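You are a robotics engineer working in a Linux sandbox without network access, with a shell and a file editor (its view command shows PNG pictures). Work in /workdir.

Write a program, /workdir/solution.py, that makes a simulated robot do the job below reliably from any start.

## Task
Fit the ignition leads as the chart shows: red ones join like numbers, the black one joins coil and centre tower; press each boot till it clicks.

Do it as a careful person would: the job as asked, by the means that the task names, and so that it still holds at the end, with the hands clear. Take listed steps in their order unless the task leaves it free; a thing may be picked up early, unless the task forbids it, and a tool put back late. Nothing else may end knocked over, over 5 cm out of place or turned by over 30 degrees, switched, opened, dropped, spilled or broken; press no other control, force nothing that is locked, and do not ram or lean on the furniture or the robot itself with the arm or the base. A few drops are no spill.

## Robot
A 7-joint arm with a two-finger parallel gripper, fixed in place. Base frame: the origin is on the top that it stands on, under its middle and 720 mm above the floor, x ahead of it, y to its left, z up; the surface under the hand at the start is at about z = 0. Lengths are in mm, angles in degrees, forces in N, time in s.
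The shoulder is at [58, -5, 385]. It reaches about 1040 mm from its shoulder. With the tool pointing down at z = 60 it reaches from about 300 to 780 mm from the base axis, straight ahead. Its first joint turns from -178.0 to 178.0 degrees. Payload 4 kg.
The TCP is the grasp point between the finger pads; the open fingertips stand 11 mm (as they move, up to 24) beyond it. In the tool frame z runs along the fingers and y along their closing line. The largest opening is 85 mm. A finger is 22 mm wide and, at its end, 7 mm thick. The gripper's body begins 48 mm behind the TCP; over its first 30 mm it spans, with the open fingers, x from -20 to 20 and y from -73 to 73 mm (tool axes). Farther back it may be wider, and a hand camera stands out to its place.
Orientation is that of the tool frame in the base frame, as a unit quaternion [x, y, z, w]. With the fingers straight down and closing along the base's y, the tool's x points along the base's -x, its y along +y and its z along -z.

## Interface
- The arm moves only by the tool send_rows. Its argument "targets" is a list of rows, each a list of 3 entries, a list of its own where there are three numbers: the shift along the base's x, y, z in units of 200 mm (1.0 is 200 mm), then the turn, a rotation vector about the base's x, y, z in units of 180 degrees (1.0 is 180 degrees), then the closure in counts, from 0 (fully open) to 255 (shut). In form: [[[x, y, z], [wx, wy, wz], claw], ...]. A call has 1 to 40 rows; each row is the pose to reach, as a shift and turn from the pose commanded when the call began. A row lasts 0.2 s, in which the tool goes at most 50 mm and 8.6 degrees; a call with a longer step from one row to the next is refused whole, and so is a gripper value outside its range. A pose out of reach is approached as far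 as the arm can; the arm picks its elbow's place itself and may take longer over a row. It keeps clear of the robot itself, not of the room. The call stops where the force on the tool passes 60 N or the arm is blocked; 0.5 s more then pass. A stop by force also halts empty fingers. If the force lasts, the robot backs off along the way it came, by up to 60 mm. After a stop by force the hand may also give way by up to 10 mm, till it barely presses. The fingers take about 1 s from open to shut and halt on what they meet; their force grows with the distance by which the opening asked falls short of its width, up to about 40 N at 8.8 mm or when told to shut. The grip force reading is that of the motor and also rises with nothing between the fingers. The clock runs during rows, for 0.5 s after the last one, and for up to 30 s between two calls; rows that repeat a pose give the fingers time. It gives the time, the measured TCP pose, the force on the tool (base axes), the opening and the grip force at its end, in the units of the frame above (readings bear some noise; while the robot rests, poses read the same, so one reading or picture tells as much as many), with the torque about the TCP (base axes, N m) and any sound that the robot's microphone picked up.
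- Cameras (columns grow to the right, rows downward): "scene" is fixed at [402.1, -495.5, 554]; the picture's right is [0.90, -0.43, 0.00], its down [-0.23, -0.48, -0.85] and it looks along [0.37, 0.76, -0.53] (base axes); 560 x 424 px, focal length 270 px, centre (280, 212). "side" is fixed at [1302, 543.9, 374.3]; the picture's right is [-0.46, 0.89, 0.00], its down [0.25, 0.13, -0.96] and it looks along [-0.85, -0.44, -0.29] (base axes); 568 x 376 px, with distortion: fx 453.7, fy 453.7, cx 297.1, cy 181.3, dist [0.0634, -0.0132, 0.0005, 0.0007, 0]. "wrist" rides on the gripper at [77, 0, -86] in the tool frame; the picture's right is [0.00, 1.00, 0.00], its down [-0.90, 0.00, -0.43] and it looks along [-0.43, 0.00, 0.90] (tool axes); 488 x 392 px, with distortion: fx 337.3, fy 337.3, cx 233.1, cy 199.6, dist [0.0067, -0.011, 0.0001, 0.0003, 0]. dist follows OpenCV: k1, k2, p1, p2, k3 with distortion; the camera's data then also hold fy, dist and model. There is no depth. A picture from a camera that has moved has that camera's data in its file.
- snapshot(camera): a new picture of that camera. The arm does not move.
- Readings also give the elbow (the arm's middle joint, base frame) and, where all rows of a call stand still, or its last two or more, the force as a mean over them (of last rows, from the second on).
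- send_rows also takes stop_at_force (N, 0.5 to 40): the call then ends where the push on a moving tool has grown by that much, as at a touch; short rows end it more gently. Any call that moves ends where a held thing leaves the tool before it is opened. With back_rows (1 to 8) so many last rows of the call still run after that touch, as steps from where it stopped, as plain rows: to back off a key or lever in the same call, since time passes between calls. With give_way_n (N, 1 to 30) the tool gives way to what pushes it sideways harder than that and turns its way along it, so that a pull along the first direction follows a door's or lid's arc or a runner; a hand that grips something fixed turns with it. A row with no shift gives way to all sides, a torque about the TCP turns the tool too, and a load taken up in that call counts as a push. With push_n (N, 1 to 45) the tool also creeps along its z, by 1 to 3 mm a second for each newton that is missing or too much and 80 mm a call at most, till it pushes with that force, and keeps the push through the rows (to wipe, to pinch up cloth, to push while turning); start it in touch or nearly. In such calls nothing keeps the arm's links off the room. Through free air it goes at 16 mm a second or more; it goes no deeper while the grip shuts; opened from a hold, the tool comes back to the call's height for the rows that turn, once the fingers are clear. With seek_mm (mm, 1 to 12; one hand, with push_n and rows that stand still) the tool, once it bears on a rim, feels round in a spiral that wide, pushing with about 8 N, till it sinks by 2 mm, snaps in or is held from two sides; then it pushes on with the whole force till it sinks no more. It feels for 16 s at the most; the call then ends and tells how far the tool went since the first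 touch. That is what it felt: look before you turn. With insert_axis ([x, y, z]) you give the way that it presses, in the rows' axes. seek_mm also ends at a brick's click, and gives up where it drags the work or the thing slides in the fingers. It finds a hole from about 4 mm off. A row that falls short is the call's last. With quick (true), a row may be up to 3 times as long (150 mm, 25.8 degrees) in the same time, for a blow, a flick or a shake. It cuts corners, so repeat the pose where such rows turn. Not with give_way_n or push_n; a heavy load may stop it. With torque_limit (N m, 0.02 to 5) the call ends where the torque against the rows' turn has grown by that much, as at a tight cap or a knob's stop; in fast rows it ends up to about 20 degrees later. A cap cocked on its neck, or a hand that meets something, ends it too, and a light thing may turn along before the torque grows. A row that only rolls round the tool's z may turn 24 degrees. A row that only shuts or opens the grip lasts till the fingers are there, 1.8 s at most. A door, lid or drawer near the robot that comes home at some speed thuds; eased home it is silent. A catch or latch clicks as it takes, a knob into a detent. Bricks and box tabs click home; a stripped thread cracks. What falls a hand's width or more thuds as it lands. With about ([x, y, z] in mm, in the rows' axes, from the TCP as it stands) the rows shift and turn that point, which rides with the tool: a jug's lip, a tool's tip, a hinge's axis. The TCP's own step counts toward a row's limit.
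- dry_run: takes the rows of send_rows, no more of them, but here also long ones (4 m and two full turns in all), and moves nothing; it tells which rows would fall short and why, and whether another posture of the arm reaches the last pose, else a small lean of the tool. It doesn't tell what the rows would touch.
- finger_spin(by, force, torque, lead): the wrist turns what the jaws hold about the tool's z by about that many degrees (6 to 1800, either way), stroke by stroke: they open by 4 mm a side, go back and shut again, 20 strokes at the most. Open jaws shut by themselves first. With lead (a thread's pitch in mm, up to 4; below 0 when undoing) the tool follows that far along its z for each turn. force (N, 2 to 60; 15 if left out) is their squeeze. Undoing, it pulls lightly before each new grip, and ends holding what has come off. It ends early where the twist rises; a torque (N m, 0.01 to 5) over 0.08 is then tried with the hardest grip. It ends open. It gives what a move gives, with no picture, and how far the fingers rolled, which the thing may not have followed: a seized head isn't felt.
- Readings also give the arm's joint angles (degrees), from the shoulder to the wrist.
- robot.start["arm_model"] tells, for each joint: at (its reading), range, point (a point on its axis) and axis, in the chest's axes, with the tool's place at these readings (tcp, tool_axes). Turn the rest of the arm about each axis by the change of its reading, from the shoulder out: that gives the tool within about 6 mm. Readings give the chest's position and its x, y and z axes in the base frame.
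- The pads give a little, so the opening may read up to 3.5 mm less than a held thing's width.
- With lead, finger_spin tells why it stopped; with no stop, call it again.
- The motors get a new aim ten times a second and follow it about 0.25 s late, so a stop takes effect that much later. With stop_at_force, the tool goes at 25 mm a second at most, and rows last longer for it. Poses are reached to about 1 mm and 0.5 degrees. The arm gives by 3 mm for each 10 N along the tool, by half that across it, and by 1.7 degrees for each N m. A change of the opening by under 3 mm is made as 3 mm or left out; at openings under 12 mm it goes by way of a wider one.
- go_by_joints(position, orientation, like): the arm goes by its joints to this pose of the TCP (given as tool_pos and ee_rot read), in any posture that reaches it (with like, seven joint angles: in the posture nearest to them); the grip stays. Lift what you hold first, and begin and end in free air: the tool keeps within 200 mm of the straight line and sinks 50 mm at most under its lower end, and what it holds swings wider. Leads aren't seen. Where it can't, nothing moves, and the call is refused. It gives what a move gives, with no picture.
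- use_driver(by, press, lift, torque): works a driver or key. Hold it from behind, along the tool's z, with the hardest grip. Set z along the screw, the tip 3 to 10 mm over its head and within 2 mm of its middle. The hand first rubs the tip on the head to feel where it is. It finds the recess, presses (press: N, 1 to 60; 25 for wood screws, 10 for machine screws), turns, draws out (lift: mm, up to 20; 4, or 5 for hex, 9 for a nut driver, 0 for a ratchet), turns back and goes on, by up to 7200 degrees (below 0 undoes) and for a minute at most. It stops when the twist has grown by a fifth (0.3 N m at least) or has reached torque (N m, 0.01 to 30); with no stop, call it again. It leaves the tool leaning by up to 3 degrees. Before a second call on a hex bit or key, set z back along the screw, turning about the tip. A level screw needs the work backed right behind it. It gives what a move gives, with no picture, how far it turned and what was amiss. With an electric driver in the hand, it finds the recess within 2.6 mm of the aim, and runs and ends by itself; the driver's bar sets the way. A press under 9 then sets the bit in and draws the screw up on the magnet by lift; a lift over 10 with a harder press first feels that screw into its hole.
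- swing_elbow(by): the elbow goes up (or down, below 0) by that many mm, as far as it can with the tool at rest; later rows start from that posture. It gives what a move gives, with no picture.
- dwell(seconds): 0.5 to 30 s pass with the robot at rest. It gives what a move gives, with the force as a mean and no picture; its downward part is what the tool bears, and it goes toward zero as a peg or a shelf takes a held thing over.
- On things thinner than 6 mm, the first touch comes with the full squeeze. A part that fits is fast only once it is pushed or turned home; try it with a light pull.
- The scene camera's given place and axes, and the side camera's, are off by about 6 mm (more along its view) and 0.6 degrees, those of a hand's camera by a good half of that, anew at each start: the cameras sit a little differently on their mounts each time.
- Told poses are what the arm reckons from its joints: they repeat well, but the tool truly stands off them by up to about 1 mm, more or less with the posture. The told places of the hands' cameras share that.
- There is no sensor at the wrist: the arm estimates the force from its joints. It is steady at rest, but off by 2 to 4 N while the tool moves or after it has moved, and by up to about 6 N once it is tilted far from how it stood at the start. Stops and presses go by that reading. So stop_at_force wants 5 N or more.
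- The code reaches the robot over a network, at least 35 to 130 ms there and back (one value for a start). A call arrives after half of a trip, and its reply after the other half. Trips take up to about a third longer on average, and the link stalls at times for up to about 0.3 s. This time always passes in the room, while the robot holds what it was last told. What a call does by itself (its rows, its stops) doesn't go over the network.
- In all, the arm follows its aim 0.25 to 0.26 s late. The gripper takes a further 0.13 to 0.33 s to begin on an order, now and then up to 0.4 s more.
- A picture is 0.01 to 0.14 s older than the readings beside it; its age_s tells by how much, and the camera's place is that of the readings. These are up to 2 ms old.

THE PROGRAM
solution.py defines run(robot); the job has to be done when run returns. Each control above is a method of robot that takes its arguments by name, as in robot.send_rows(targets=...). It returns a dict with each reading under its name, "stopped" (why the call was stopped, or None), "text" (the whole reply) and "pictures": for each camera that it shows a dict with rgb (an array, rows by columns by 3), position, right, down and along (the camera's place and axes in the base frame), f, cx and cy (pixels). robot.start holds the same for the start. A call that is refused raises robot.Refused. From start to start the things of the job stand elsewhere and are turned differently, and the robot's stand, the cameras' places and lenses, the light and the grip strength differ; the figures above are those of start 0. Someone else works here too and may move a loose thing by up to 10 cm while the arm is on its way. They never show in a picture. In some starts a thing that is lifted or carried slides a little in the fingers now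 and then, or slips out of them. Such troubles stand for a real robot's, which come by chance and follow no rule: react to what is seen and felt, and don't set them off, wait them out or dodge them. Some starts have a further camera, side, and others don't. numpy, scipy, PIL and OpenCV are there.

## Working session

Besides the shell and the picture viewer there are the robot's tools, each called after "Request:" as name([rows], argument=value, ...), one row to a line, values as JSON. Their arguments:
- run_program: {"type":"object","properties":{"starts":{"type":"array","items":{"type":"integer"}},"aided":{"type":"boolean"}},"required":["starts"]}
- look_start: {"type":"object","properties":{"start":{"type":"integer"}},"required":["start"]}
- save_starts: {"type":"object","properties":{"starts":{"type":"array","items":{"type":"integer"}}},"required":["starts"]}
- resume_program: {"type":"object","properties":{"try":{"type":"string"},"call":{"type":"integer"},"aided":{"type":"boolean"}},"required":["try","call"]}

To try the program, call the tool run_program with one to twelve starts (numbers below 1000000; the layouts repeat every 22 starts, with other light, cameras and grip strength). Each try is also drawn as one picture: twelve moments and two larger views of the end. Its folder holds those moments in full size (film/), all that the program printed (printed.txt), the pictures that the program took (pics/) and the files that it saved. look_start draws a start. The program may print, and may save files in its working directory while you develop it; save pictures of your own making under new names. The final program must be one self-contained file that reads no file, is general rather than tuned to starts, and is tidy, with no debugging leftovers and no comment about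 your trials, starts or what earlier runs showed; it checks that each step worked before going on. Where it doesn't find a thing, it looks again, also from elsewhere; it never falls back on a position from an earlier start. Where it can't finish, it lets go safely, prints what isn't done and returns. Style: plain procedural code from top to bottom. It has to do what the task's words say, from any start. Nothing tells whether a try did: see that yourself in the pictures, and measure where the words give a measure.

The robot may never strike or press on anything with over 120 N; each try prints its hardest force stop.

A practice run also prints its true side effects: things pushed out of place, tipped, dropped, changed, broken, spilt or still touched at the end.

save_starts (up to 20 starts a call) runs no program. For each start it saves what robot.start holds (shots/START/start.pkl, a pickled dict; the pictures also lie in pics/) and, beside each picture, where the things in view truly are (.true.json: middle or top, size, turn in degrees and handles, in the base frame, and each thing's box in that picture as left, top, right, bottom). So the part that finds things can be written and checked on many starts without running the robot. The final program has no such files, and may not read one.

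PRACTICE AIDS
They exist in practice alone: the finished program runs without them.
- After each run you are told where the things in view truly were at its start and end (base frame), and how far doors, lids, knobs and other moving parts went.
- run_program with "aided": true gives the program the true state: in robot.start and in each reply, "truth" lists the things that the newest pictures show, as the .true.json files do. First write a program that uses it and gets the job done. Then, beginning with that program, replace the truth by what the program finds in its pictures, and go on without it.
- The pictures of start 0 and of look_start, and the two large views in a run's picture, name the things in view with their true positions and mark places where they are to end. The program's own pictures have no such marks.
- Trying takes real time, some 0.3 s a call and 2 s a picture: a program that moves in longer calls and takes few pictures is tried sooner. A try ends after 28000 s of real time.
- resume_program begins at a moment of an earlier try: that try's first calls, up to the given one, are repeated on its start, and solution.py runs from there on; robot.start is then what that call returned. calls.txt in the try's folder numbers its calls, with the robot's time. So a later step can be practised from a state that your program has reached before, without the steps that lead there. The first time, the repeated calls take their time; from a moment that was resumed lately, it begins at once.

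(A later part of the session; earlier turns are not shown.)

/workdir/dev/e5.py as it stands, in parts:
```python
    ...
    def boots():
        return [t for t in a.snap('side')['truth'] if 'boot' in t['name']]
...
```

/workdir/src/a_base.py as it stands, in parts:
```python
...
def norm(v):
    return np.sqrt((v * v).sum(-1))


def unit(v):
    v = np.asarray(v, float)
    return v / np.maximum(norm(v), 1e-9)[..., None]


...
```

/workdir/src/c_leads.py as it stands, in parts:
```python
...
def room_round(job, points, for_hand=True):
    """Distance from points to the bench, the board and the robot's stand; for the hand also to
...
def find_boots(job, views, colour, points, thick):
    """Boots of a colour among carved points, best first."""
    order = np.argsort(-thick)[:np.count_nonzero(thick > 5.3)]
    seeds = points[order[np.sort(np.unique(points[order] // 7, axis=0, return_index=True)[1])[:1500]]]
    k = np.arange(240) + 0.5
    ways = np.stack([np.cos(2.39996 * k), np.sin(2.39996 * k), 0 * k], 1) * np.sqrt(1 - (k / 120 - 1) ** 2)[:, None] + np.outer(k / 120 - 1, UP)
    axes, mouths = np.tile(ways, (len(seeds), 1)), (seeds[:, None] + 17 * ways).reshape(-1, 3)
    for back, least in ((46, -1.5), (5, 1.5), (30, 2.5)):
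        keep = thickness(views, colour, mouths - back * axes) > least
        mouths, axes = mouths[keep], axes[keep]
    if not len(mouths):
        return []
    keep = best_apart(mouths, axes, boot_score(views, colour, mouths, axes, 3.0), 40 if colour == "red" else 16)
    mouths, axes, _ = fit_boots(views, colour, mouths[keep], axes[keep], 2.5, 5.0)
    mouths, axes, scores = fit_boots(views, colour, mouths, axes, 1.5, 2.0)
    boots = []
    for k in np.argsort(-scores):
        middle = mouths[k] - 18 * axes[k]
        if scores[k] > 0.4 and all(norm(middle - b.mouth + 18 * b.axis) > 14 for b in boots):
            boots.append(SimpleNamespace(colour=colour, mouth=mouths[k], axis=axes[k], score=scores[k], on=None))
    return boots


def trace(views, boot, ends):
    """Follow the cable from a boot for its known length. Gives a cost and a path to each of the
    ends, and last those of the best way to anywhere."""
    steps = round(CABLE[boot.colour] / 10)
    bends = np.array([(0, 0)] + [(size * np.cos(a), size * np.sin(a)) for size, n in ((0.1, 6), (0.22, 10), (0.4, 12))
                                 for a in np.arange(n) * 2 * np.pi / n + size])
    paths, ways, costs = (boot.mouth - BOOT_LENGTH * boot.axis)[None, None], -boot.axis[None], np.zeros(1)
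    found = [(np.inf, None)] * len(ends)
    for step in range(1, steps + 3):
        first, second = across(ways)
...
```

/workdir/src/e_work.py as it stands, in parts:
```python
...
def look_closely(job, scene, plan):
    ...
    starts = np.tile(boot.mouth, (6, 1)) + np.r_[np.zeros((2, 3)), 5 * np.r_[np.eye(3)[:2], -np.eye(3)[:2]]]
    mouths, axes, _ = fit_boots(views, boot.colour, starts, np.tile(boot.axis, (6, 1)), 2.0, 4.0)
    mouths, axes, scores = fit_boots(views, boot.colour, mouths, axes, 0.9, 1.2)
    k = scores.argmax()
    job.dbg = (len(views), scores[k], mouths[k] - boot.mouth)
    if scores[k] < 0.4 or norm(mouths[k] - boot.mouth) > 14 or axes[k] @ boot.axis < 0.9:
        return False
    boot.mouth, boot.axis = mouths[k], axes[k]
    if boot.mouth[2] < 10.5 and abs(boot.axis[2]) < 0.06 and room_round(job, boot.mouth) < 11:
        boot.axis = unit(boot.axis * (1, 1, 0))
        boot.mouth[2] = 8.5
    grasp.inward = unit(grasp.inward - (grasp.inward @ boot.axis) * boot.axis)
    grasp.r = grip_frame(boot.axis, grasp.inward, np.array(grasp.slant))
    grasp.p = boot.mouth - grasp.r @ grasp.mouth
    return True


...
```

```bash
    """One short step, then stand still for a steady force reading."""
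    return send(job, np.array([p] * 3), np.array([job.r] * 3))


def press(job, seat):
    """Press the boot straight down from above a terminal. Gives "home", "beside" or "stuck"."""
    glide(job, [(seat + (SEATED + 5) * UP, job.r)], 0.3)
    nudge(job, job.p + (seat - job.at) * (1, 1, 0))
    rest, side = job.force, job.p[:2]
    for step in range(16):
        nudge(job, np.r_[side, job.p[2] - (8 if step == 0 else 4)])
        push, depth = job.force - rest, seat[2] + SEATED - job.at[2]
        job.dbg.append((round(depth, 1), push.round().tolist(), job.heard))
        if job.heard and depth > 10:
            return "home"
        if push[2] > 9 and depth < 8 or depth > SEATED + 9 and push[2] < 15:
            return "beside"
        if push[2] > 44:
            break
        if depth > 6:
            side = side + np.clip(0.15 * push[:2], -1.5, 1.5)
    return "stuck"


def fit(job, plan):
    """Carry the held boot to its terminal and press it till it clicks."""
    terminal = np.array(TERMINALS[plan.name], float)
    seat, r = seat_pose(job, terminal, plan.heading, np.array(job.slant), job.mouth)
    see_held(job, plan.lead.colour)
    glide(job, way_up(job.p, job.r), 0.4)
    if not holding(job):
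        return False
    glide(job, way_to_seat(job.p, job.r, seat, r, terminal), 0.6)
    ahead = yawed(job.yaw + plan.heading)
    for along, aside in SEARCH:
        if not holding(job):
            return False
        see_held(job, plan.lead.colour)
        job.dbg = []
        outcome = press(job, seat + ahead @ (along, aside, 0))
        if outcome == "home":
            return True
        glide(job, [(np.r_[job.at[:2], seat[2] + SEATED + 8], r)], 0.2)
    return False


def let_go(job, plan):
    """Open the fingers round the fitted boot and back away, on the side away from its cable."""
    glide(job, [(job.at + 0.5 * UP, job.r)], 0.2)
    set_fingers(job, RELEASE_OPENING)
    other = [end for end in plan.lead.ends if end is not plan.grasp.boot]
    toward = (other[0].mouth if other else plan.lead.cable[-1]) - job.p
    first, second = way_out(job.p, job.r, -40 * np.sign(toward @ job.r[:, 1]) * job.r[:, 1] * (not other or not other[0].on))
    glide(job, [first], 0.3)
    glide(job, [second], 0.7)


def put_back(job, plan):
    """Lay the boot, if it is still held, back where it was taken, and open the hand."""
    if holding(job) and norm(job.p - plan.grasp.p) > 30:
        shift(job, UP * 15 - 50 * unit(job.r[:, 2] * (1, 1, 0)), 0.4)
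        glide(job, way_up(plan.grasp.p, plan.grasp.r), 0.6)
        glide(job, [(plan.grasp.p + 8 * UP, plan.grasp.r)], 0.4, stop_at_force=9)
    set_fingers(job, 32)
    shift(job, 30 * UP - 70 * job.r[:, 2], 0.5)


# ---------------------------------------------------------------- the job

def fit_lead(job, colour, pair):
    """Fit one lead between two terminals, an end at a time. False if that couldn't be done."""
    for attempt in range(12):
        names = [name for name in pair if name not in job.fitted]
        if not names:
            return True
        anchors = [boot_on(job, name) for name in pair if name in job.fitted]
        go_home(job)
        views = survey(job, SURVEY)
        scene = read_scene(job, views, anchors)
        leads = [lead for lead in scene.leads if lead.colour == colour and bool(lead.ends[0].on) == bool(anchors) and not lead.ends[-1].on]
        if not leads:
            scene = read_scene(job, views + survey(job, SECOND_SURVEY), anchors)
            leads = [lead for lead in scene.leads if lead.colour == colour and bool(lead.ends[0].on) == bool(anchors) and not lead.ends[-1].on]
        if not leads:
            continue
        plan = plan_fit(job, scene, leads, names)
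        if not look_closely(job, scene, plan):
            job.failed_at.append(plan.grasp.boot.mouth)
            shift(job, 60 * UP - 60 * job.r[:, 2])
        elif take(job, plan.grasp) and fit(job, plan):
            job.fitted.add(plan.name)
            let_go(job, plan)
        else:
            job.failed_at.append(plan.grasp.boot.mouth)
            put_back(job, plan)
    return all(name in job.fitted for name in pair)


def run(robot):
    job = SimpleNamespace(robot=robot, arm=read_arm(robot.start), opening=85, fitted=set(), failed_at=[], urge=lambda s, l: 0)
    note_reply(job, robot.start)
    job.p, job.r = job.at, job.at_r
    camera = as_view(robot.start["pictures"]["wrist"])
    job.camera_p, job.camera_r = job.r.T @ (camera.eye - job.p), job.r.T @ camera.axes
    if find_board(job) is None:
        print("Not done: the engine board wasn't found, so no lead is fitted.")
        return
    for colour, pair in (("red", ("tower 4", "plug 4")), ("red", ("tower 3", "plug 3")), ("black", ("centre tower", "coil")),
                         ("red", ("tower 2", "plug 2")), ("red", ("tower 1", "plug 1"))):
        if not fit_lead(job, colour, pair):
            print("Not done:", pair)
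            break
    go_home(job)
    survey(job, SURVEY)
E
cat > dev/hook.py <<'E'


# ---- development logging
import pickle as _pk, time as _t
np.set_printoptions(suppress=True, precision=1, linewidth=200)
_LOG = []
_F = open("dev.txt", "w")
def _say(*a): print(*a, file=_F, flush=True)
def _r(x): return np.round(np.asarray(x, float), 1)
_TRUTH = [None]
def _true_boots(job):
    return [t for t in (_TRUTH[0] or []) if "boot" in t["name"]]
def _near(job, c):
    T = _true_boots(job)
    if not T: return None
    return min(T, key=lambda t: norm(np.array(t["centre"]) - c))
def snap(job):
    o = job.robot.snapshot(camera="wrist"); p = o["pictures"]["wrist"]; _TRUTH[0] = o.get("truth")
    _LOG.append(dict(p, P=job.at, R=job.at_r, truth=o.get("truth"), t=o["time_s"], opening=job.opening))
    return as_view(p)
def _wrap(name, after):
    f = globals()[name]
    def g(*a, **k):
        t = _t.process_time(); n = len(_LOG); out = f(*a, **k)
        job = a[0]
        try: msg = after(out, *a)
        except Exception as e: msg = "log error %r" % e
        if msg is not None: _say("%6.1f %s [pic %d, cpu %.1f] %s" % (job.reply["time_s"], name, len(_LOG) - 1, _t.process_time() - t, msg))
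        return out
    globals()[name] = g
_nr = note_reply
def note_reply(job, reply):
    ok = _nr(job, reply)
    if not ok or job.heard or "heard" in reply["text"]:
        _say("%6.1f   !" % reply["time_s"], reply["stopped"], [l[:200] for l in reply["text"].split("\n") if "reach" in l or "heard" in l], _r(job.force), _r(job.joints))
    return ok
def _scene(out, job, views, anchors):
    _STATES.append(dict(kind="scene", pic=len(_LOG), n=len(views), anchors=[a.on for a in anchors], fitted=set(job.fitted), leads=out.leads, high=out.high, joints=job.joints, p=job.p, r=job.r))
    return "high %d" % len(out.high) + "".join("\n        %s %.0f " % (l.colour, l.cost) + " | ".join("%s %.2f %s z%.2f" % (e.on or "", e.score, to_board(job, e.mouth).round(), e.axis[2]) for e in l.ends) for l in out.leads)
_STATES = []
_wrap("read_scene", _scene)
_wrap("calibrate", lambda o, job, v: "%s %s %.2f %s %s" % (o, job.origin, job.yaw, job.mount_error, _r(job.dbg)))
_wrap("plan_fit", lambda o, job, *a: o and "%s mouth %s slant %d depth %.1f open %d head %d long %d cost %.1f %s" % (o.name, to_board(job, o.grasp.boot.mouth).round(), o.grasp.slant, o.grasp.depth, o.grasp.opening, o.heading, o.long_way, o.cost, _r(o.parts)))
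def _close(o, job, scene, plan):
    b = plan.grasp.boot; c = b.mouth - 25 * b.axis; t = _near(job, c)
    return "%s views %d score %.2f moved %s" % (o, *job.dbg[:3]) + (" err %s tilt %.0f true %d" % (_r(c - t["centre"]), np.degrees(np.arccos(abs(b.axis[2]))), t["tilt"]) if t else "")
_wrap("look_closely", _close)
_wrap("take", lambda o, job, g: "%s w %.1f miss %s held %s %.1f" % (o, job.reply["width"], _r((job.at - g.p) @ g.r), _r(getattr(job, "mouth", 0)), getattr(job, "slant", 0)))
def _held(o, job, colour):
    t = _near(job, job.at); a = np.radians(job.slant); c = job.mouth - 25 * np.array([np.cos(a), 0, np.sin(a)])
    _STATES.append(dict(kind="held", pic=len(_LOG) - 1, mouth=job.mouth, slant=job.slant, colour=colour))
    return "%s w %.1f" % (np.round(o, 2).tolist(), job.reply["width"]) + (" true-model centre %s tilt %d" % (_r((np.array(t["centre"]) - job.at) @ job.at_r - c), t["tilt"]) if t else "")
_wrap("see_held", _held)
_wrap("press", lambda o, job, s: "%s " % o + " ".join("%.1f:%d,%d,%d%s" % (d, *f, "*" * h) for d, f, h in job.dbg))
_wrap("go_home", lambda o, job: "%s" % job.joints.round())
_wrap("put_back", lambda o, *a: "")
_JOB = []
_fb = find_board
def find_board(job):
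    _JOB.append(job); return _fb(job)
_run = run
def run(robot):
    try: _run(robot)
    finally:
        job = _JOB[0]
        keep = {k: v for k, v in vars(job).items() if k not in ("robot", "reply", "urge")}
        _pk.dump(_LOG, open("log.pkl", "wb")); _pk.dump((keep, _STATES), open("states.pkl", "wb"))
        print("fitted", len(job.fitted), "time", job.reply["time_s"])
E
cat > build.sh <<'E'
#!/bin/sh
cd /workdir
if [ "$1" = final ]; then cat src/[a-y]_*.py > solution.py; else cat src/[a-y]_*.py dev/hook.py $1 > solution.py; fi
python -m py_compile solution.py && wc -l solution.py
E
chmod +x build.sh; ./build.sh
cat > dev/t10.py <<'E'
from lib import *
st=pickle.load(open('shots/2/start.pkl','rb'))
for s in eval(sys.argv[1]):
    st=pickle.load(open(f'shots/{s}/start.pkl','rb'))
    L=pickle.load(open(f'runs/010_start{s}/log.pkl','rb')); job=pickle.load(open(f'runs/010_start{s}/job.pkl','rb'))
    calibrate(job,[as_view(p) for p in L])
    job.fitted=set(); job.failed_at=[]; job.urge=lambda s,l:0; job.arm=read_arm(st)
    V=[remounted(as_view(p),job.mount_error) for p in L]; read_light(job,V)
    for v,p in zip(V[:4],L): job.at,job.at_r=p['P'],p['R']; find_colours(job,v)
    t=time.time(); sc=read_scene(job,V[:4],[]); print('--',s,time.time()-t,len(sc.high))
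    p, r = to_base(job, HOME), yawed(job.yaw - 90) @ TOOL_DOWN
    easy = np.array([[np.degrees(np.arctan2(p[1], p[0] - 60)), 30, 0, 90, 0, 60, 0]])
    p0, r0 = forward(job.arm, easy)[:2]
    easy = follow(job.arm, easy, *sweep(p0, r0, p[None], r0, 10))[0][0]
    easy[6] = wrap(job.yaw - 90 - lean_and_roll(r0)[1][0]); job.joints=easy; job.p,job.r=p,r; print(easy)
    for l in sc.leads: print(l.colour,round(l.cost),[to_board(job,e.mouth).round() for e in l.ends],round(lying_on(sc,l),2),[round(list_grasps(job,sc,e,1)[0].cost,1) for e in l.ends])
    for col,names in (('red',['tower 4','plug 4']),('black',['coil','centre tower']),('red',['tower 1','plug 1']),('red',['plug 1'])):
        t=time.time(); o=plan_fit(job,sc,[l for l in sc.leads if l.colour==col],names)
        print("%s mouth %s slant %d depth %.1f open %d head %d long %d cost %.1f %s %.1fs" % (o.name, to_board(job, o.grasp.boot.mouth).round(), o.grasp.slant, o.grasp.depth, o.grasp.opening, o.heading, o.long_way, o.cost, np.array(o.parts),time.time()-t))
E
python dev/t10.py "(2,3,5,7,9,12)"
```

```text
1159 solution.py
-- 2 2.131589651107788 247
[-21.7  27.9   0.3  67.1  -0.2  85.   66.7]
red 22 [array([ 267., -152.,    6.]), array([-285., -132.,    6.])] 0.0 [np.float64(0.0), np.float64(0.0)]
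red 37 [array([ 193., -255.,    6.]), array([-361., -260.,    6.])] 0 [np.float64(0.0), np.float64(0.0)]
red 47 [array([-430., -108.,    7.]), array([ 123., -131.,    7.])] 1.88 [np.float64(3.5), np.float64(0.6)]
red 52 [array([ 126., -213.,    7.]), array([-404.,  -99.,   23.])] 0.0 [np.float64(0.0), np.float64(0.0)]
black 17 [array([222., -94.,   6.]), array([-141., -101.,    6.])] 0 [np.float64(17.1), np.float64(11.6)]
plug 4 mouth [-361. -260.    6.] slant 45 depth 6.5 open 30 head 100 long 0 cost 5.2 [ 0.   4.7  0.   0.5  0.  51.7] 0.7s
centre tower mouth [-141. -101.    6.] slant 35 depth 6.5 open 23 head 70 long 0 cost 25.2 [12.7 17.4  7.8  0.   0.  21. ] 0.4s
plug 1 mouth [-404.  -99.   23.] slant 45 depth 6.5 open 30 head 110 long 0 cost 3.9 [ 0.3  2.2  0.   1.6  0.1 32.1] 0.7s
plug 1 mouth [-404.  -99.   23.] slant 45 depth 6.5 open 30 head 110 long 0 cost 3.9 [ 0.3  2.2  0.   1.6  0.1 32.1] 0.7s
-- 3 2.5153541564941406 1025
[ 15.8  28.1   0.3  66.7  -0.2  85.2 -61. ]
red 30 [array([-429., -152.,   10.]), array([121., -86.,   6.])] 0.0 [np.float64(2.9), np.float64(7.2)]
red 32 [array([ 233., -140.,    5.]), array([-296., -276.,   21.])] 0.0 [np.float64(0.0), np.float64(0.0)]
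red 41 [array([ 287., -266.,    3.]), array([-267., -249.,    7.])] 1.0 [np.float64(2.0), np.float64(0.0)]
red 57 [array([ 148., -212.,    4.]), array([-405., -178.,    7.])] 1.0 [np.float64(0.2), np.float64(0.1)]
black 17 [array([197., -95.,   4.]), array([-166., -105.,    8.])] 1.0 [np.float64(3.0), np.float64(7.3)]
plug 4 mouth [ 148. -212.    4.] slant 45 depth 6.5 open 30 head 80 long 0 cost 16.9 [ 0.2 15.6  0.   1.2  0.1 54.6] 0.8s
centre tower mouth [197. -95.   4.] slant 45 depth 4.0 open 30 head 80 long 0 cost 26.1 [ 3.  11.8  7.   6.6  0.7 55.5] 0.6s
plug 1 mouth [-296. -276.   21.] slant 45 depth 6.5 open 30 head 90 long 0 cost 0.0 [ 0.   0.   0.   0.   0.  34.9] 0.7s
plug 1 mouth [-296. -276.   21.] slant 45 depth 6.5 open 30 head 90 long 0 cost 0.0 [ 0.   0.   0.   0.   0.  34.9] 0.7s
-- 5 2.296109914779663 1000
[ 15.6  28.4   0.4  66.3  -0.2  85.4 -60.6]
red 47 [array([ 237., -245.,    6.]), array([-265.,  -74.,    6.])] 0.0 [np.float64(0.0), np.float64(0.0)]
red 49 [array([ 250., -193.,    6.]), array([-304., -182.,    6.])] 1.0 [np.float64(0.0), np.float64(5.0)]
red 53 [array([  83., -137.,    7.]), array([-470., -183.,    4.])] 1.0 [np.float64(5.7), np.float64(1.0)]
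red 105 [array([ 149., -218.,    6.]), array([-384., -326.,  -10.])] 1.0 [np.float64(1.5), np.float64(0.5)]
black 36 [array([-166., -108.,    5.]), array([ 196., -128.,    5.])] 0 [np.float64(0.0), np.float64(0.0)]
tower 4 mouth [ 237. -245.    6.] slant 55 depth 6.5 open 30 head 60 long 0 cost 6.3 [ 1.5  6.3  0.   0.   0.  38.8] 0.8s
centre tower mouth [-166. -108.    5.] slant 35 depth 6.5 open 30 head 70 long 0 cost 3.1 [ 1.5  2.6  0.5  0.   0.  18.7] 0.4s
plug 1 mouth [-470. -183.    4.] slant 45 depth 6.5 open 30 head 90 long 0 cost 8.0 [ 1.   8.   0.   0.   0.  23.9] 0.8s
plug 1 mouth [-470. -183.    4.] slant 45 depth 6.5 open 30 head 90 long 0 cost 8.0 [ 1.   8.   0.   0.   0.  23.9] 0.7s
-- 7 1.9695706367492676 493
[-21.7  27.7   0.3  67.3  -0.2  84.9  66.7]
red 27 [array([-308., -171.,    5.]), array([ 239., -257.,    5.])] 0.0 [np.float64(0.0), np.float64(5.4)]
red 33 [array([-380., -183.,    4.]), array([ 154., -139.,    5.])] 1.0 [np.float64(1.2), np.float64(28.3)]
red 34 [array([-231., -258.,    4.]), array([ 314., -206.,    5.])] 1.0 [np.float64(1.0), np.float64(3.0)]
red 35 [array([-416., -147.,    5.]), array([ 138., -127.,    5.])] 0 [np.float64(0.0), np.float64(11.5)]
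black 18 [array([215., -89.,   4.]), array([-148., -101.,    5.])] 0 [np.float64(22.6), np.float64(2.7)]
plug 4 mouth [-308. -171.    5.] slant 45 depth 6.5 open 30 head 80 long 0 cost 0.1 [ 0.   0.1  0.   0.   0.  52.3] 0.7s
centre tower mouth [-148. -101.    5.] slant 35 depth 6.5 open 30 head 70 long 0 cost 13.9 [ 3.4  8.5  5.4  0.   0.  22.3] 0.4s
plug 1 mouth [-416. -147.    5.] slant 45 depth 6.5 open 30 head 110 long 0 cost 0.7 [ 0.   0.7  0.   0.   0.  53.3] 0.7s
plug 1 mouth [-416. -147.    5.] slant 45 depth 6.5 open 30 head 110 long 0 cost 0.7 [ 0.   0.7  0.   0.   0.  53.3] 0.7s
-- 9 2.2587153911590576 1536
[81.  38.6  0.8 48.6 -0.5 92.8 54.3]
red 6 [array([ 254., -261.,    7.]), array([-299., -272.,    7.])] 0 [np.float64(0.0), np.float64(0.0)]
red 6 [array([ 219., -153.,    8.]), array([-334., -191.,    7.])] 0 [np.float64(0.0), np.float64(1.5)]
red 7 [array([ 138., -136.,    8.]), array([-415., -172.,    7.])] 0 [np.float64(2.8), np.float64(0.0)]
red 8 [array([ 150., -202.,    7.]), array([-402., -245.,    7.])] 0 [np.float64(0.0), np.float64(0.0)]
black 5 [array([222., -91.,   7.]), array([-141., -108.,    7.])] 0 [np.float64(5.0), np.float64(0.0)]
plug 4 mouth [-415. -172.    7.] slant 45 depth 6.5 open 30 head 90 long 0 cost 0.3 [ 0.   0.3  0.   0.   0.  46.2] 0.7s
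centre tower mouth [222. -91.   7.] slant 45 depth 4.0 open 23 head 80 long 0 cost 7.7 [ 5.   7.2  0.5  0.   0.  38.8] 0.4s
plug 1 mouth [-415. -172.    7.] slant 45 depth 6.5 open 30 head 120 long 0 cost 2.2 [ 0.   2.2  0.   0.   0.  46.2] 0.7s
plug 1 mouth [-415. -172.    7.] slant 45 depth 6.5 open 30 head 120 long 0 cost 2.2 [ 0.   2.2  0.   0.   0.  46.2] 0.7s
-- 12 2.012968063354492 402
[11.7 20.9  0.1 78.  -0.  81.1 78.2]
red 71 [array([152., -65.,  13.]), array([-371., -212.,    4.])] 0.0 [np.float64(0.1), np.float64(0.0)]
red 83 [array([ 223., -190.,    4.]), array([-331., -180.,    4.])] 1.0 [np.float64(2.7), np.float64(0.0)]
red 87 [array([ 310., -216.,    2.]), array([-243., -263.,    4.])] 0 [np.float64(3.2), np.float64(0.0)]
red 92 [array([  54., -135.,    5.]), array([-496.,  -75.,    4.])] 1.0 [np.float64(8.7), np.float64(0.0)]
black 132 [array([203., -90.,   4.]), array([-155.,  -37.,   13.])] 1.0 [np.float64(29.2), np.float64(205.4)]
plug 4 mouth [-496.  -75.    4.] slant 45 depth 6.5 open 30 head 80 long 0 cost 12.2 [ 0.  12.2  0.   0.   0.  48. ] 0.7s
centre tower mouth [203. -90.   4.] slant 35 depth 4.0 open 23 head 70 long 0 cost 50.7 [29.2 37.4  5.4  7.8  0.  26.1] 0.3s
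plug 1 mouth [-371. -212.    4.] slant 45 depth 6.5 open 30 head 100 long 0 cost 0.5 [ 0.   0.5  0.   0.   0.  58.7] 0.7s
plug 1 mouth [-371. -212.    4.] slant 45 depth 6.5 open 30 head 100 long 0 cost 0.5 [ 0.   0.5  0.   0.   0.  58.7] 0.8s
```

```bash
cd /workdir && python - <<'E'
s=open('src/c_leads.py').read()
s=s.replace('''            boots.append(SimpleNamespace(colour=colour, mouth=mouths[k], axis=axes[k], score=scores[k], on=None))
    return boots
''','''            boots.append(SimpleNamespace(colour=colour, mouth=mouths[k], axis=axes[k], score=scores[k], on=None))
            rest_on_bench(boots[-1])
    return boots


def rest_on_bench(boot):
    """Correct a boot that seems to be sunk a little into the bench."""
    ends = np.array([boot.mouth, boot.mouth - 34 * boot.axis])
    sunk = 8.5 * norm(boot.axis[:2]) - ends[:, 2]
    if 0 < sunk.max() < 7:
        ends[:, 2] += sunk if abs(boot.axis[2]) < 0.1 else sunk.max()
        boot.mouth, boot.axis = ends[0], unit(ends[0] - ends[1])
''')
open('src/c_leads.py','w').write(s)
s=open('src/e_work.py').read()
s=s.replace('''    if boot.mouth[2] < 10.5 and abs(boot.axis[2]) < 0.06 and room_round(job, boot.mouth) < 11:
        boot.axis = unit(boot.axis * (1, 1, 0))
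        boot.mouth[2] = 8.5
''','''    rest_on_bench(boot)
''')
s=s.replace("for attempt in range(12):\n        names","for attempt in range(5):\n        names")
open('src/e_work.py','w').write(s)
E
./build.sh
```

```text
1167 solution.py
```

Request:
run_program(starts=[0,9], aided=true)

```text
start 0: the program crashed; ended at 11 s after 5 calls; force stops 0; side effects: none; picture: runs/011_start0/film.png
truly, at the start (base frame, mm): red ignition lead middle [631.0, 135.0, 4.0]; red lead boot middle [459.0, -50.0, 8.0], turned 137.0 degrees; red lead boot middle [802.0, 319.0, 8.0], turned 137.0 degrees; red ignition lead middle [544.0, 94.0, 4.0]; red lead boot middle [370.0, -88.0, 8.0], turned 136.0 degrees; red lead boot middle [719.0, 276.0, 8.0], turned 136.0 degrees; red ignition lead middle [596.0, 233.0, 4.0]; red lead boot middle [427.0, 45.0, 8.0], turned 138.0 degrees; red lead boot middle [765.0, 420.0, 8.0], turned 138.0 degrees; red ignition lead middle [438.0, 142.0, 4.0]; red lead boot middle [245.0, -20.0, 8.0], turned 130.0 degrees; red lead boot middle [630.0, 305.0, 8.0], turned 130.0 degrees; black ignition lead middle [559.0, 271.0, 5.0]; black lead boot middle [439.0, 169.0, 8.0], turned 130.0 degrees; black lead boot middle [678.0, 372.0, 8.0], turned 130.0 degrees
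truly, at the end (base frame, mm): red ignition lead middle [631.0, 135.0, 4.0]; red lead boot middle [459.0, -50.0, 8.0], turned 137.0 degrees; red lead boot middle [802.0, 319.0, 8.0], turned 137.0 degrees; red ignition lead middle [544.0, 94.0, 4.0]; red lead boot middle [370.0, -88.0, 8.0], turned 136.0 degrees; red lead boot middle [719.0, 276.0, 8.0], turned 136.0 degrees; red ignition lead middle [596.0, 233.0, 4.0]; red lead boot middle [427.0, 45.0, 8.0], turned 138.0 degrees; red lead boot middle [765.0, 420.0, 8.0], turned 138.0 degrees; red ignition lead middle [438.0, 142.0, 4.0]; red lead boot middle [245.0, -20.0, 8.0], turned 130.0 degrees; red lead boot middle [630.0, 305.0, 8.0], turned 130.0 degrees; black ignition lead middle [559.0, 271.0, 5.0]; black lead boot middle [439.0, 169.0, 8.0], turned 130.0 degrees; black lead boot middle [678.0, 372.0, 8.0], turned 130.0 degrees; lead chart middle [254.0, 439.0, 133.0], turned 42.0 degrees
fitted 0 time 10.9
Traceback (most recent call last):
  File "solution.py", line 1162, in run
    try: _run(robot)
         ~~~~^^^^^^^
  File "solution.py", line 1090, in run
    if find_board(job) is None:
       ~~~~~~~~~~^^^^^
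  File "solution.py", line 1159, in find_board
    _JOB.append(job); return _fb(job)
                             ~~~^^^^^
  File "solution.py", line 896, in find_board
    raw.append(snap(job))
               ~~~~^^^^^
  File "solution.py", line 1118, in snap
    _LOG.append(dict(p, P=job.at, R=job.at_r, truth=o.get("truth"), t=o["time_s"], opening=job.opening))
                                                                      ~^^^^^^^^^^
KeyError: 'time_s'

start 9: the program crashed; ended at 8 s after 5 calls; force stops 0; side effects: none; picture: runs/011_start9/film.png
truly, at the start (base frame, mm): red ignition lead middle [65.0, 575.0, 4.0]; red lead boot middle [239.0, 757.0, 8.0], turned -44.0 degrees; red lead boot middle [-109.0, 393.0, 8.0], turned -44.0 degrees; red ignition lead middle [169.0, 618.0, 4.0]; red lead boot middle [333.0, 809.0, 8.0], turned -41.0 degrees; red lead boot middle [5.0, 427.0, 8.0], turned -41.0 degrees; red ignition lead middle [156.0, 533.0, 4.0]; red lead boot middle [322.0, 723.0, 8.0], turned -41.0 degrees; red lead boot middle [-9.0, 343.0, 8.0], turned -41.0 degrees; red ignition lead middle [226.0, 577.0, 4.0]; red lead boot middle [393.0, 767.0, 8.0], turned -41.0 degrees; red lead boot middle [60.0, 388.0, 8.0], turned -41.0 degrees; black ignition lead middle [138.0, 412.0, 5.0]; black lead boot middle [244.0, 528.0, 8.0], turned -42.0 degrees; black lead boot middle [32.0, 296.0, 8.0], turned -42.0 degrees; lead chart middle [459.0, 312.0, 133.0], turned -129.0 degrees
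truly, at the end (base frame, mm): red ignition lead middle [65.0, 575.0, 4.0]; red lead boot middle [239.0, 757.0, 8.0], turned -44.0 degrees; red lead boot middle [-109.0, 393.0, 8.0], turned -44.0 degrees; red ignition lead middle [169.0, 618.0, 4.0]; red lead boot middle [333.0, 809.0, 8.0], turned -41.0 degrees; red lead boot middle [5.0, 427.0, 8.0], turned -41.0 degrees; red ignition lead middle [156.0, 533.0, 4.0]; red lead boot middle [322.0, 723.0, 8.0], turned -41.0 degrees; red lead boot middle [-9.0, 343.0, 8.0], turned -41.0 degrees; red ignition lead middle [226.0, 577.0, 4.0]; red lead boot middle [393.0, 767.0, 8.0], turned -41.0 degrees; red lead boot middle [60.0, 388.0, 8.0], turned -41.0 degrees; black ignition lead middle [138.0, 412.0, 5.0]; black lead boot middle [244.0, 528.0, 8.0], turned -42.0 degrees; black lead boot middle [32.0, 296.0, 8.0], turned -42.0 degrees; lead chart middle [459.0, 312.0, 133.0], turned -129.0 degrees
fitted 0 time 8.2
Traceback (most recent call last):
  File "solution.py", line 1162, in run
    try: _run(robot)
         ~~~~^^^^^^^
  File "solution.py", line 1090, in run
    if find_board(job) is None:
       ~~~~~~~~~~^^^^^
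  File "solution.py", line 1159, in find_board
    _JOB.append(job); return _fb(job)
                             ~~~^^^^^
  File "solution.py", line 896, in find_board
    raw.append(snap(job))
               ~~~~^^^^^
  File "solution.py", line 1118, in snap
    _LOG.append(dict(p, P=job.at, R=job.at_r, truth=o.get("truth"), t=o["time_s"], opening=job.opening))
                                                                      ~^^^^^^^^^^
KeyError: 'time_s'
```

```bash
cd /workdir && sed -i 's/t=o\["time_s"\]/t=job.reply["time_s"]/' dev/hook.py && ./build.sh
```

```text
1167 solution.py
```

Request:
run_program(starts=[0,9], aided=true)

```text
start 0: the program ran to its end; ended at 575 s after 414 calls; force stops 0; side effects: none; picture: runs/012_start0/film.png
truly, at the start (base frame, mm): red ignition lead middle [631.0, 135.0, 4.0]; red lead boot middle [459.0, -50.0, 8.0], turned 137.0 degrees; red lead boot middle [802.0, 319.0, 8.0], turned 137.0 degrees; red ignition lead middle [544.0, 94.0, 4.0]; red lead boot middle [370.0, -88.0, 8.0], turned 136.0 degrees; red lead boot middle [719.0, 276.0, 8.0], turned 136.0 degrees; red ignition lead middle [596.0, 233.0, 4.0]; red lead boot middle [427.0, 45.0, 8.0], turned 138.0 degrees; red lead boot middle [765.0, 420.0, 8.0], turned 138.0 degrees; red ignition lead middle [438.0, 142.0, 4.0]; red lead boot middle [245.0, -20.0, 8.0], turned 130.0 degrees; red lead boot middle [630.0, 305.0, 8.0], turned 130.0 degrees; black ignition lead middle [559.0, 271.0, 5.0]; black lead boot middle [439.0, 169.0, 8.0], turned 130.0 degrees; black lead boot middle [678.0, 372.0, 8.0], turned 130.0 degrees
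truly, at the end (base frame, mm): red ignition lead middle [377.0, 274.0, 237.0]; red lead boot middle [331.0, 199.0, 101.0], turned 160.0 degrees; red lead boot middle [436.0, 337.0, 119.0], turned -130.0 degrees; red ignition lead middle [410.0, 336.0, 229.0]; red lead boot middle [469.0, 370.0, 119.0], turned -133.0 degrees; red lead boot middle [381.0, 250.0, 100.0], turned -21.0 degrees; red ignition lead middle [386.0, 245.0, 222.0]; red lead boot middle [280.0, 148.0, 100.0], turned -106.0 degrees; red lead boot middle [502.0, 337.0, 119.0], turned -32.0 degrees; red ignition lead middle [344.0, 202.0, 215.0]; red lead boot middle [229.0, 96.0, 99.0], turned 157.0 degrees; red lead boot middle [469.0, 304.0, 119.0], turned -89.0 degrees; black ignition lead middle [519.0, 400.0, 206.0]; black lead boot middle [572.0, 439.0, 135.0], turned -174.0 degrees; black lead boot middle [470.0, 338.0, 127.0], turned -42.0 degrees
fitted 10 time 575.1

start 9: the program ran to its end; ended at 570 s after 410 calls; force stops 0; side effects: none; picture: runs/012_start9/film.png
truly, at the start (base frame, mm): red ignition lead middle [65.0, 575.0, 4.0]; red lead boot middle [239.0, 757.0, 8.0], turned -44.0 degrees; red lead boot middle [-109.0, 393.0, 8.0], turned -44.0 degrees; red ignition lead middle [169.0, 618.0, 4.0]; red lead boot middle [333.0, 809.0, 8.0], turned -41.0 degrees; red lead boot middle [5.0, 427.0, 8.0], turned -41.0 degrees; red ignition lead middle [156.0, 533.0, 4.0]; red lead boot middle [322.0, 723.0, 8.0], turned -41.0 degrees; red lead boot middle [-9.0, 343.0, 8.0], turned -41.0 degrees; red ignition lead middle [226.0, 577.0, 4.0]; red lead boot middle [393.0, 767.0, 8.0], turned -41.0 degrees; red lead boot middle [60.0, 388.0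, 8.0], turned -41.0 degrees; black ignition lead middle [138.0, 412.0, 5.0]; black lead boot middle [244.0, 528.0, 8.0], turned -42.0 degrees; black lead boot middle [32.0, 296.0, 8.0], turned -42.0 degrees; lead chart middle [459.0, 312.0, 133.0], turned -129.0 degrees
truly, at the end (base frame, mm): red ignition lead middle [291.0, 392.0, 237.0]; red lead boot middle [325.0, 458.0, 99.0], turned -22.0 degrees; red lead boot middle [238.0, 337.0, 119.0], turned 36.0 degrees; red ignition lead middle [331.0, 432.0, 235.0]; red lead boot middle [376.0, 509.0, 99.0], turned -11.0 degrees; red lead boot middle [271.0, 370.0, 119.0], turned 5.0 degrees; red ignition lead middle [362.0, 506.0, 215.0]; red lead boot middle [478.0, 611.0, 99.0], turned 7.0 degrees; red lead boot middle [238.0, 404.0, 119.0], turned 52.0 degrees; red ignition lead middle [322.0, 465.0, 222.0]; red lead boot middle [427.0, 560.0, 99.0], turned -3.0 degrees; red lead boot middle [205.0, 372.0, 119.0], turned 109.0 degrees; black ignition lead middle [187.0, 315.0, 209.0]; black lead boot middle [135.0, 269.0, 135.0], turned 11.0 degrees; black lead boot middle [237.0, 370.0, 127.0], turned 159.0 degrees
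fitted 10 time 569.7
```

```bash
cd /workdir; cat runs/012_start0/dev.txt | cut -c1-260
```

```text
   8.4 go_home [pic -1, cpu 0.0] [ 15.  29.  -1.  65.   0.  86. -60.]
  25.1 calibrate [pic 6, cpu 0.5] True [469.  336.3   0. ] 44.77 [-2.  -0.8  1.5 -0.6 -1.9  7.9] [40.   0.2  0.6]
  29.6 go_home [pic 6, cpu 0.0] [ 16.  28.   1.  66.  -0.  85. -61.]
  37.9 read_scene [pic 10, cpu 3.0] high 2091
        red 27  0.91 [-261. -177.    8.] z0.00 |  0.90 [ 292. -149.    8.] z0.00
        red 29  0.90 [ 248. -248.    8.] z0.00 |  0.90 [-306. -267.    8.] z0.00
        red 29  0.91 [-436.  -91.    8.] z0.00 |  0.91 [ 116. -138.    8.] z0.00
        red 34  0.89 [ 158. -219.    8.] z0.00 |  0.87 [-396. -230.    8.] z0.00
        black 23  0.88 [-164.  -95.    8.] z0.00 |  0.85 [ 198. -124.    8.] z0.00
  37.9 plan_fit [pic 10, cpu 0.9] plug 4 mouth [ 158. -219.    8.] slant 35 depth 6.5 open 30 head 90 long 0 cost 8.5 [ 1.5  8.5  0.   0.   0.  56.6]
  50.0 look_closely [pic 13, cpu 0.3] True views 3 score 0.90 moved [ 0.4  1.1 -0.3] err [-0.9 -0.5  0.5] tilt 90 true 90
  56.9 take [pic 13, cpu 0.0] True w 16.4 miss [-0.   0.9 -0.1] held [12.6 -0.  31.9] 35.0
  56.9 see_held [pic 14, cpu 0.1] [10.7, 35.32, 37.01, 0.91, 0.63] w 16.4 true-model centre [ 0.7 -0.6  0.8] tilt 90
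  65.3 see_held [pic 15, cpu 0.1] [13.39, 34.77, 23.41, 0.59, 0.13] w 16.9 true-model centre [ 1.9 -0.   0.2] tilt 0
  75.3   ! None ['heard: snap'] [-0.8 -1.   8.6] [ 13.1  65.1  11.8  89.9 -50.3  79.5 -14.3]
  75.3 press [pic 15, cpu 0.0] home 2.7:0,1,0 6.0:1,3,2 8.3:0,4,3 12.1:0,3,4 13.8:0,2,11 18.5:-1,0,10*
  87.0 go_home [pic 15, cpu 0.0] [ 16.  28.   1.  67.  -0.  85. -61.]
  95.2 read_scene [pic 19, cpu 2.5] high 2623
        red 25  0.92 [ 249. -248.    8.] z0.00 |  0.90 [-306. -267.    8.] z0.00
        red 27  0.91 [ 293. -149.    8.] z0.00 |  0.91 [-261. -177.    8.] z0.00
        red 31  0.92 [ 116. -138.    8.] z0.00 |  0.87 [-436.  -92.    8.] z0.00
        red 51 plug 4 0.80 [-124.    0.   76.] z-1.00 |  0.87 [-405. -252.    6.] z-0.65
        black 22  0.90 [-164.  -96.    8.] z0.00 |  0.86 [ 197. -124.    8.] z0.00
  95.2 plan_fit [pic 19, cpu 0.2] tower 4 mouth [-405. -252.    6.] slant 45 depth 6.5 open 30 head 50 long 0 cost 6.0 [ 0.2  6.   0.   0.   0.  30.8]
 104.8 look_closely [pic 22, cpu 0.3] True views 3 score 0.91 moved [ 2.9 -0.4 -0.5] err [-0.1 -0.   0.7] tilt 50 true 50
 111.7 take [pic 22, cpu 0.0] True w 17.9 miss [ 0.7  0.4 -0.2] held [ 8.8 -0.  34. ] 44.6
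 111.7 see_held [pic 23, cpu 0.1] [8.61, 35.68, 41.06, 0.82, 0.74] w 17.9 true-model centre [-0.3  0.3  1. ] tilt 50
 118.0 see_held [pic 24, cpu 0.1] [5.97, 38.9, 44.32, 0.83, 0.74] w 17.9 true-model centre [-0.3 -0.3  0.5] tilt 1
 129.0   ! None ['heard: snap'] [-1.9 -3.3 12.9] [ 18.6  53.9   3.  106.3 -84.   47.8 -26.7]
 129.0 press [pic 24, cpu 0.0] home 3.4:-1,0,-1 7.3:-1,2,0 9.4:-2,2,3 12.8:-1,3,3 14.1:-3,-1,8 15.5:-3,-1,14 19.8:-2,0,13*
 139.6 go_home [pic 24, cpu 0.0] [ 16.  28.   1.  67.  -0.  85. -61.]
 147.9 read_scene [pic 28, cpu 2.5] high 2867
        red 22  0.94 [ 293. -149.    8.] z0.00 |  0.91 [-260. -177.    8.] z0.00
        red 26  0.93 [ 249. -248.    8.] z0.00 |  0.89 [-306. -267.    8.] z0.00
        red 27  0.92 [ 116. -138.    8.] z0.00 |  0.92 [-436.  -91.    8.] z0.00
        black 27  0.87 [-164.  -95.    8.] z0.00 |  0.86 [ 198. -124.    8.] z0.00
 147.9 plan_fit [pic 28, cpu 0.6] plug 3 mouth [-306. -267.    8.] slant 45 depth 6.5 open 30 head 90 long 0 cost 0.9 [ 0.   0.9  0.   0.   0.  41.5]
 159.1 look_closely [pic 31, cpu 0.3] True views 3 score 0.91 moved [ 2.   0.6 -1.7] err [0.2 0.1 0.5] tilt 90 true 90
 165.8 take [pic 31, cpu 0.0] True w 16.4 miss [-0.6 -0.2 -0.1] held [ 9.8  0.  34. ] 45.0
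 165.8 see_held [pic 32, cpu 0.1] [7.53, 37.38, 44.51, 0.79, 0.67] w 16.4 true-model centre [-0.3  0.1  0.6] tilt 90
 174.2 see_held [pic 33, cpu 0.1] [2.26, 45.08, 50.75, 0.62, 0.48] w 16.9 true-model centre [ 0.1  0.3 -0.5] tilt 0
 184.2   ! None ['heard: snap'] [ 2.4 -0.3 10.3] [  9.4  55.3   8.2 107.8 -45.   61.7  -9.6]
 184.2 press [pic 33, cpu 0.0] home 3.7:0,0,0 7.2:0,1,0 10.6:2,2,2 14.2:2,1,3 15.7:2,0,8 19.9:2,0,11*
 194.9 go_home [pic 33, cpu 0.0] [ 16.  28.   1.  66.  -0.  85. -60.]
 203.1 read_scene [pic 37, cpu 2.2] high 2877
        red 24  0.93 [ 293. -149.    8.] z0.00 |  0.91 [-260. -177.    8.] z0.00
        red 37  0.94 [-436.  -91.    8.] z0.00 |  0.78 [ 116. -138.    8.] z0.00
        red 46 plug 3 0.80 [-196.    0.   76.] z-1.00 |  0.90 [ 126. -194.    7.] z-0.63
        black 27  0.88 [-164.  -96.    8.] z0.00 |  0.83 [ 197. -124.    8.] z0.00
 203.1 plan_fit [pic 37, cpu 0.2] tower 3 mouth [ 126. -194.    7.] slant 45 depth 6.5 open 30 head 50 long 0 cost 5.4 [ 0.2  4.9  0.   0.   0.5 59.4]
 212.3 look_closely [pic 40, cpu 0.3] True views 3 score 0.84 moved [ 1.   1.1 -0.4] err [-0.2 -0.5 -0.1] tilt 53 true 53
 218.9 take [pic 40, cpu 0.0] True w 17.9 miss [-0.2 -0.7 -0.1] held [ 9.7  0.  33.8] 44.8
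 218.9 see_held [pic 41, cpu 0.1] [5.04, 42.9, 42.01, 0.57, 0.44] w 17.9 true-model centre [0.1 1.2 0. ] tilt 54
 225.3 see_held [pic 42, cpu 0.1] [11.73, 33.63, 23.93, 0.74, 0.63] w 17.9 true-model centre [ 0.2  0.1 -0.2] tilt 2
 236.5   ! None ['heard: snap'] [-2.5 -1.4 15.8] [ 13.7  52.    0.1 114.1 -85.6  45.6 -19.2]
 236.5 press [pic 42, cpu 0.0] home 3.1:0,0,0 7.1:0,1,1 9.5:0,2,5 12.8:-1,-1,6 14.1:-1,-1,11 15.7:-2,-1,16 19.5:-2,-1,16*
 247.0 go_home [pic 42, cpu 0.0] [ 16.  28.   1.  67.  -1.  85. -61.]
 255.2 read_scene [pic 46, cpu 2.0] high 2948
        red 24  0.93 [ 294. -150.    0.] z-0.11 |  0.91 [-260. -177.    8.] z0.00
        red 25  0.93 [ 116. -138.    8.] z0.00 |  0.93 [-436.  -91.    8.] z0.00
        black 25  0.88 [-164.  -95.    8.] z0.00 |  0.86 [ 198. -124.    8.] z0.00
 255.2 plan_fit [pic 46, cpu 0.4] centre tower mouth [ 198. -124.    8.] slant 45 depth 6.5 open 30 head 70 long 0 cost 2.7 [ 0.   2.7  0.   0.   0.  45.9]
 265.6 look_closely [pic 49, cpu 0.3] True views 3 score 0.82 moved [ 0.2 -0.  -1.3] err [-0.6 -0.3  0.5] tilt 90 true 90
 272.2 take [pic 49, cpu 0.0] True w 16.4 miss [ 0.4 -0.2 -0.3] held [ 8.7  0.  34.2] 45.2
 272.2 see_held [pic 50, cpu 0.1] [9.97, 32.11, 44.39, 0.62, 0.6] w 16.4 true-model centre [0.  0.3 0.9] tilt 90
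 281.0 see_held [pic 51, cpu 0.1] [12.91, 33.82, 37.64, 0.52, 0.26] w 16.9 true-model centre [2.6 0.3 1. ] tilt 1
 290.7   ! None ['heard: snap'] [-0.5 -0.1  9.3] [ 13.9  56.8   0.9  90.2 -54.8  59.6 -37.5]
 290.7 press [pic 51, cpu 0.0] home 3.5:0,1,0 5.8:1,3,3 9.6:1,2,3 10.9:0,1,7 12.0:-1,0,12 16.4:0,1,10*
 300.9 go_home [pic 51, cpu 0.0] [ 16.  28.   0.  67.  -0.  85. -60.]
 309.0 read_scene [pic 55, cpu 1.8] high 3306
        red 31  0.91 [-261. -177.    8.] z0.00 |  0.89 [ 292. -149.    8.] z0.00
        red 32  0.94 [-436.  -91.    8.] z0.00 |  0.89 [ 116. -138.    8.] z0.00
        black 41 centre tower 0.80 [  0.   0. 101.] z-1.00 |  0.77 [-226.  -10.  112.] z-0.75
 309.0 plan_fit [pic 55, cpu 0.3] coil mouth [-226.  -10.  112.] slant 45 depth 6.5 open 30 head 30 long 0 cost 24.1 [ 0.2 13.1  2.5  5.7  2.9 19. ]
 318.2 look_closely [pic 58, cpu 0.2] True views 3 score 0.76 moved [ 0.8 -0.5 -1.7] err [-0.7 -0.5 -0.2] tilt 39 true 40
 324.9 take [pic 58, cpu 0.0] True w 16.9 miss [-0.4  0.4  0.4] held [ 9.7 -0.  33.6] 45.1
 324.9 see_held [pic 59, cpu 0.1] [8.88, 35.82, 42.58, 0.58, 0.55] w 16.9 true-model centre [-0.5  0.2 -0.1] tilt 40
 329.9 see_held [pic 60, cpu 0.1] [10.24, 31.42, 43.57, 0.49, 0.4] w 16.9 true-model centre [-0.7 -0.5  0. ] tilt 1
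 341.9   ! None ['heard: snap'] [-3.4 -2.9 13.9] [  35.3   55.2   16.6   97.1 -102.2   45.   -44.5]
 341.9 press [pic 60, cpu 0.0] home 3.0:1,0,0 6.6:0,1,1 8.9:-1,1,3 12.5:0,2,4 13.4:-2,-1,8 14.4:-4,-2,12 15.2:-5,-3,16 19.4:-2,-1,15*
 353.7 go_home [pic 60, cpu 0.0] [ 16.  28.   1.  66.  -0.  86. -61.]
 362.0 read_scene [pic 64, cpu 1.8] high 3551
        red 30  0.90 [ 293. -149.    8.] z0.00 |  0.89 [-261. -177.    8.] z0.00
        red 31  0.91 [-437.  -91.    8.] z0.00 |  0.90 [ 116. -138.    8.] z0.00
 362.0 plan_fit [pic 64, cpu 0.5] tower 2 mouth [ 293. -149.    8.] slant 45 depth 6.5 open 30 head 80 long 0 cost 0.8 [ 0.   0.8  0.   0.   0.  46.5]
 372.5 look_closely [pic 67, cpu 0.3] True views 3 score 0.93 moved [-0.6  1.  -0.2] err [-0.9 -0.8  0.5] tilt 90 true 90
 379.2 take [pic 67, cpu 0.0] True w 16.9 miss [-0.6  0.2  0.5] held [10.  -0.  33.4] 45.1
 379.2 see_held [pic 68, cpu 0.1] [7.59, 36.7, 45.13, 0.83, 0.69] w 16.9 true-model centre [-0.3  0.6  0.8] tilt 90
 388.0 see_held [pic 69, cpu 0.1] [5.14, 43.98, 51.81, 0.6, 0.37] w 16.9 true-model centre [1.8 0.  0.8] tilt 1
 399.1   ! None ['heard: snap'] [-1.6 -2.7 13.6] [ 18.2  63.8   8.9  73.  -52.   74.5 -38.7]
 399.1 press [pic 69, cpu 0.0] home 3.1:0,1,1 6.5:1,2,2 8.4:0,1,6 11.4:-1,1,6 12.9:-3,-1,12 14.0:-2,-1,16 17.8:-2,-1,16*
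 410.1 go_home [pic 69, cpu 0.0] [ 16.  28.   2.  66.  -1.  85. -60.]
 418.4 read_scene [pic 73, cpu 1.4] high 3992
        red 24  0.94 [-436.  -92.    8.] z0.00 |  0.91 [ 116. -138.    8.] z0.00
        red 57 tower 2 0.80 [ 23. -23.  94.] z-1.00 |  0.88 [-281. -215.    6.] z-0.74
 418.4 plan_fit [pic 73, cpu 0.2] plug 2 mouth [-281. -215.    6.] slant 45 depth 6.5 open 30 head 80 long 0 cost 0.8 [ 0.2  0.8  0.   0.   0.  39.9]
 426.9 look_closely [pic 76, cpu 0.3] True views 3 score 0.92 moved [ 2.1 -0.  -1.2] err [-0.   0.3  0.2] tilt 42 true 43
 433.7 take [pic 76, cpu 0.0] True w 17.9 miss [ 0.   0.8 -0.7] held [ 9.1 -0.  34.5] 45.0
 433.7 see_held [pic 77, cpu 0.1] [8.74, 37.57, 41.99, 0.9, 0.69] w 17.9 true-model centre [0.4 0.1 0.5] tilt 43
 439.1 see_held [pic 78, cpu 0.1] [2.36, 45.7, 51.04, 0.68, 0.61] w 17.9 true-model centre [-0.3  0.1  0. ] tilt 1
 449.2   ! None ['heard: snap'] [ 1.9 -2.2  9.6] [  0.9  53.7  12.2 123.2 -52.2  55.3   4.3]
 449.2 press [pic 78, cpu 0.0] home 3.6:1,-1,1 7.0:1,-1,1 10.4:3,-1,5 14.0:3,-2,6 15.3:3,-1,12 20.7:2,-2,12*
 460.3 go_home [pic 78, cpu 0.0] [ 17.  28.   2.  66.  -1.  86. -60.]
 468.4 read_scene [pic 82, cpu 1.1] high 2908
        red 27  0.93 [-437.  -91.    8.] z0.00 |  0.92 [ 116. -138.    8.] z0.00
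 468.4 plan_fit [pic 82, cpu 0.3] plug 1 mouth [-437.  -91.    8.] slant 45 depth 6.5 open 30 head 90 long 0 cost 0.7 [ 0.   0.   0.7  0.   0.  27.9]
 478.4 look_closely [pic 85, cpu 0.3] True views 3 score 0.87 moved [ 2.8 -0.2 -1.5] err [ 0.3 -0.2  0.5] tilt 90 true 90
 485.0 take [pic 85, cpu 0.0] True w 16.9 miss [ 0.  -0.3  0.2] held [ 9.   0.  33.7] 45.3
 485.0 see_held [pic 86, cpu 0.1] [3.5, 42.16, 49.77, 0.61, 0.5] w 16.9 true-model centre [-0.3 -0.7  0.5] tilt 90
 493.6 see_held [pic 87, cpu 0.1] [6.75, 37.91, 47.13, 0.71, 0.65] w 16.4 true-model centre [-0.6  0.3 -0.3] tilt 0
 504.9   ! None ['heard: snap'] [ 2.5 -2.2 11.4] [ -6.5  53.4   8.1 126.1 -38.8  49.6   7. ]
 504.9 press [pic 87, cpu 0.0] home 2.5:-1,0,0 6.9:1,0,3 9.2:3,-1,4 13.6:3,-1,4 15.2:3,-2,10 19.0:2,-2,10 21.8:2,-2,14*
 515.7 go_home [pic 87, cpu 0.0] [ 16.  28.   1.  67.  -0.  85. -60.]
 523.9 read_scene [pic 91, cpu 1.0] high 3960
        red 55 plug 1 0.80 [-340.   -0.   76.] z-1.00 |  0.91 [  15. -119.    6.] z-0.70
 523.9 plan_fit [pic 91, cpu 0.4] tower 1 mouth [  15. -119.    6.] slant 45 depth 6.5 open 30 head 90 long 0 cost 0.7 [ 0.2  0.7  0.   0.   0.  57.2]
 532.1 look_closely [pic 94, cpu 0.3] True views 3 score 0.93 moved [ 1.   0.3 -0.7] err [-0.2 -0.7  0.3] tilt 47 true 48
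 539.0 take [pic 94, cpu 0.0] True w 17.9 miss [-0.  -0.5 -0.6] held [ 9.4  0.  34.3] 44.8
 539.0 see_held [pic 95, cpu 0.1] [8.35, 38.24, 38.13, 0.74, 0.72] w 17.9 true-model centre [0.1 0.9 0.4] tilt 49
 544.8 see_held [pic 96, cpu 0.1] [5.96, 38.96, 66.65, 0.62, 0.51] w 17.9 true-model centre [0.7 0.6 0.5] tilt 2
 555.9   ! None ['heard: snap'] [-2.7 -1.  15.8] [ 19.3  64.2  12.6  73.2 -48.6  81.  -30.8]
 555.9 press [pic 96, cpu 0.0] home 3.6:-1,0,0 6.5:-1,2,2 8.8:-1,2,5 12.2:0,2,7 13.7:-1,1,12 14.8:-2,0,17 18.9:-3,0,17*
 566.8 go_home [pic 96, cpu 0.0] [ 16.  28.   2.  66.  -1.  85. -60.]
```

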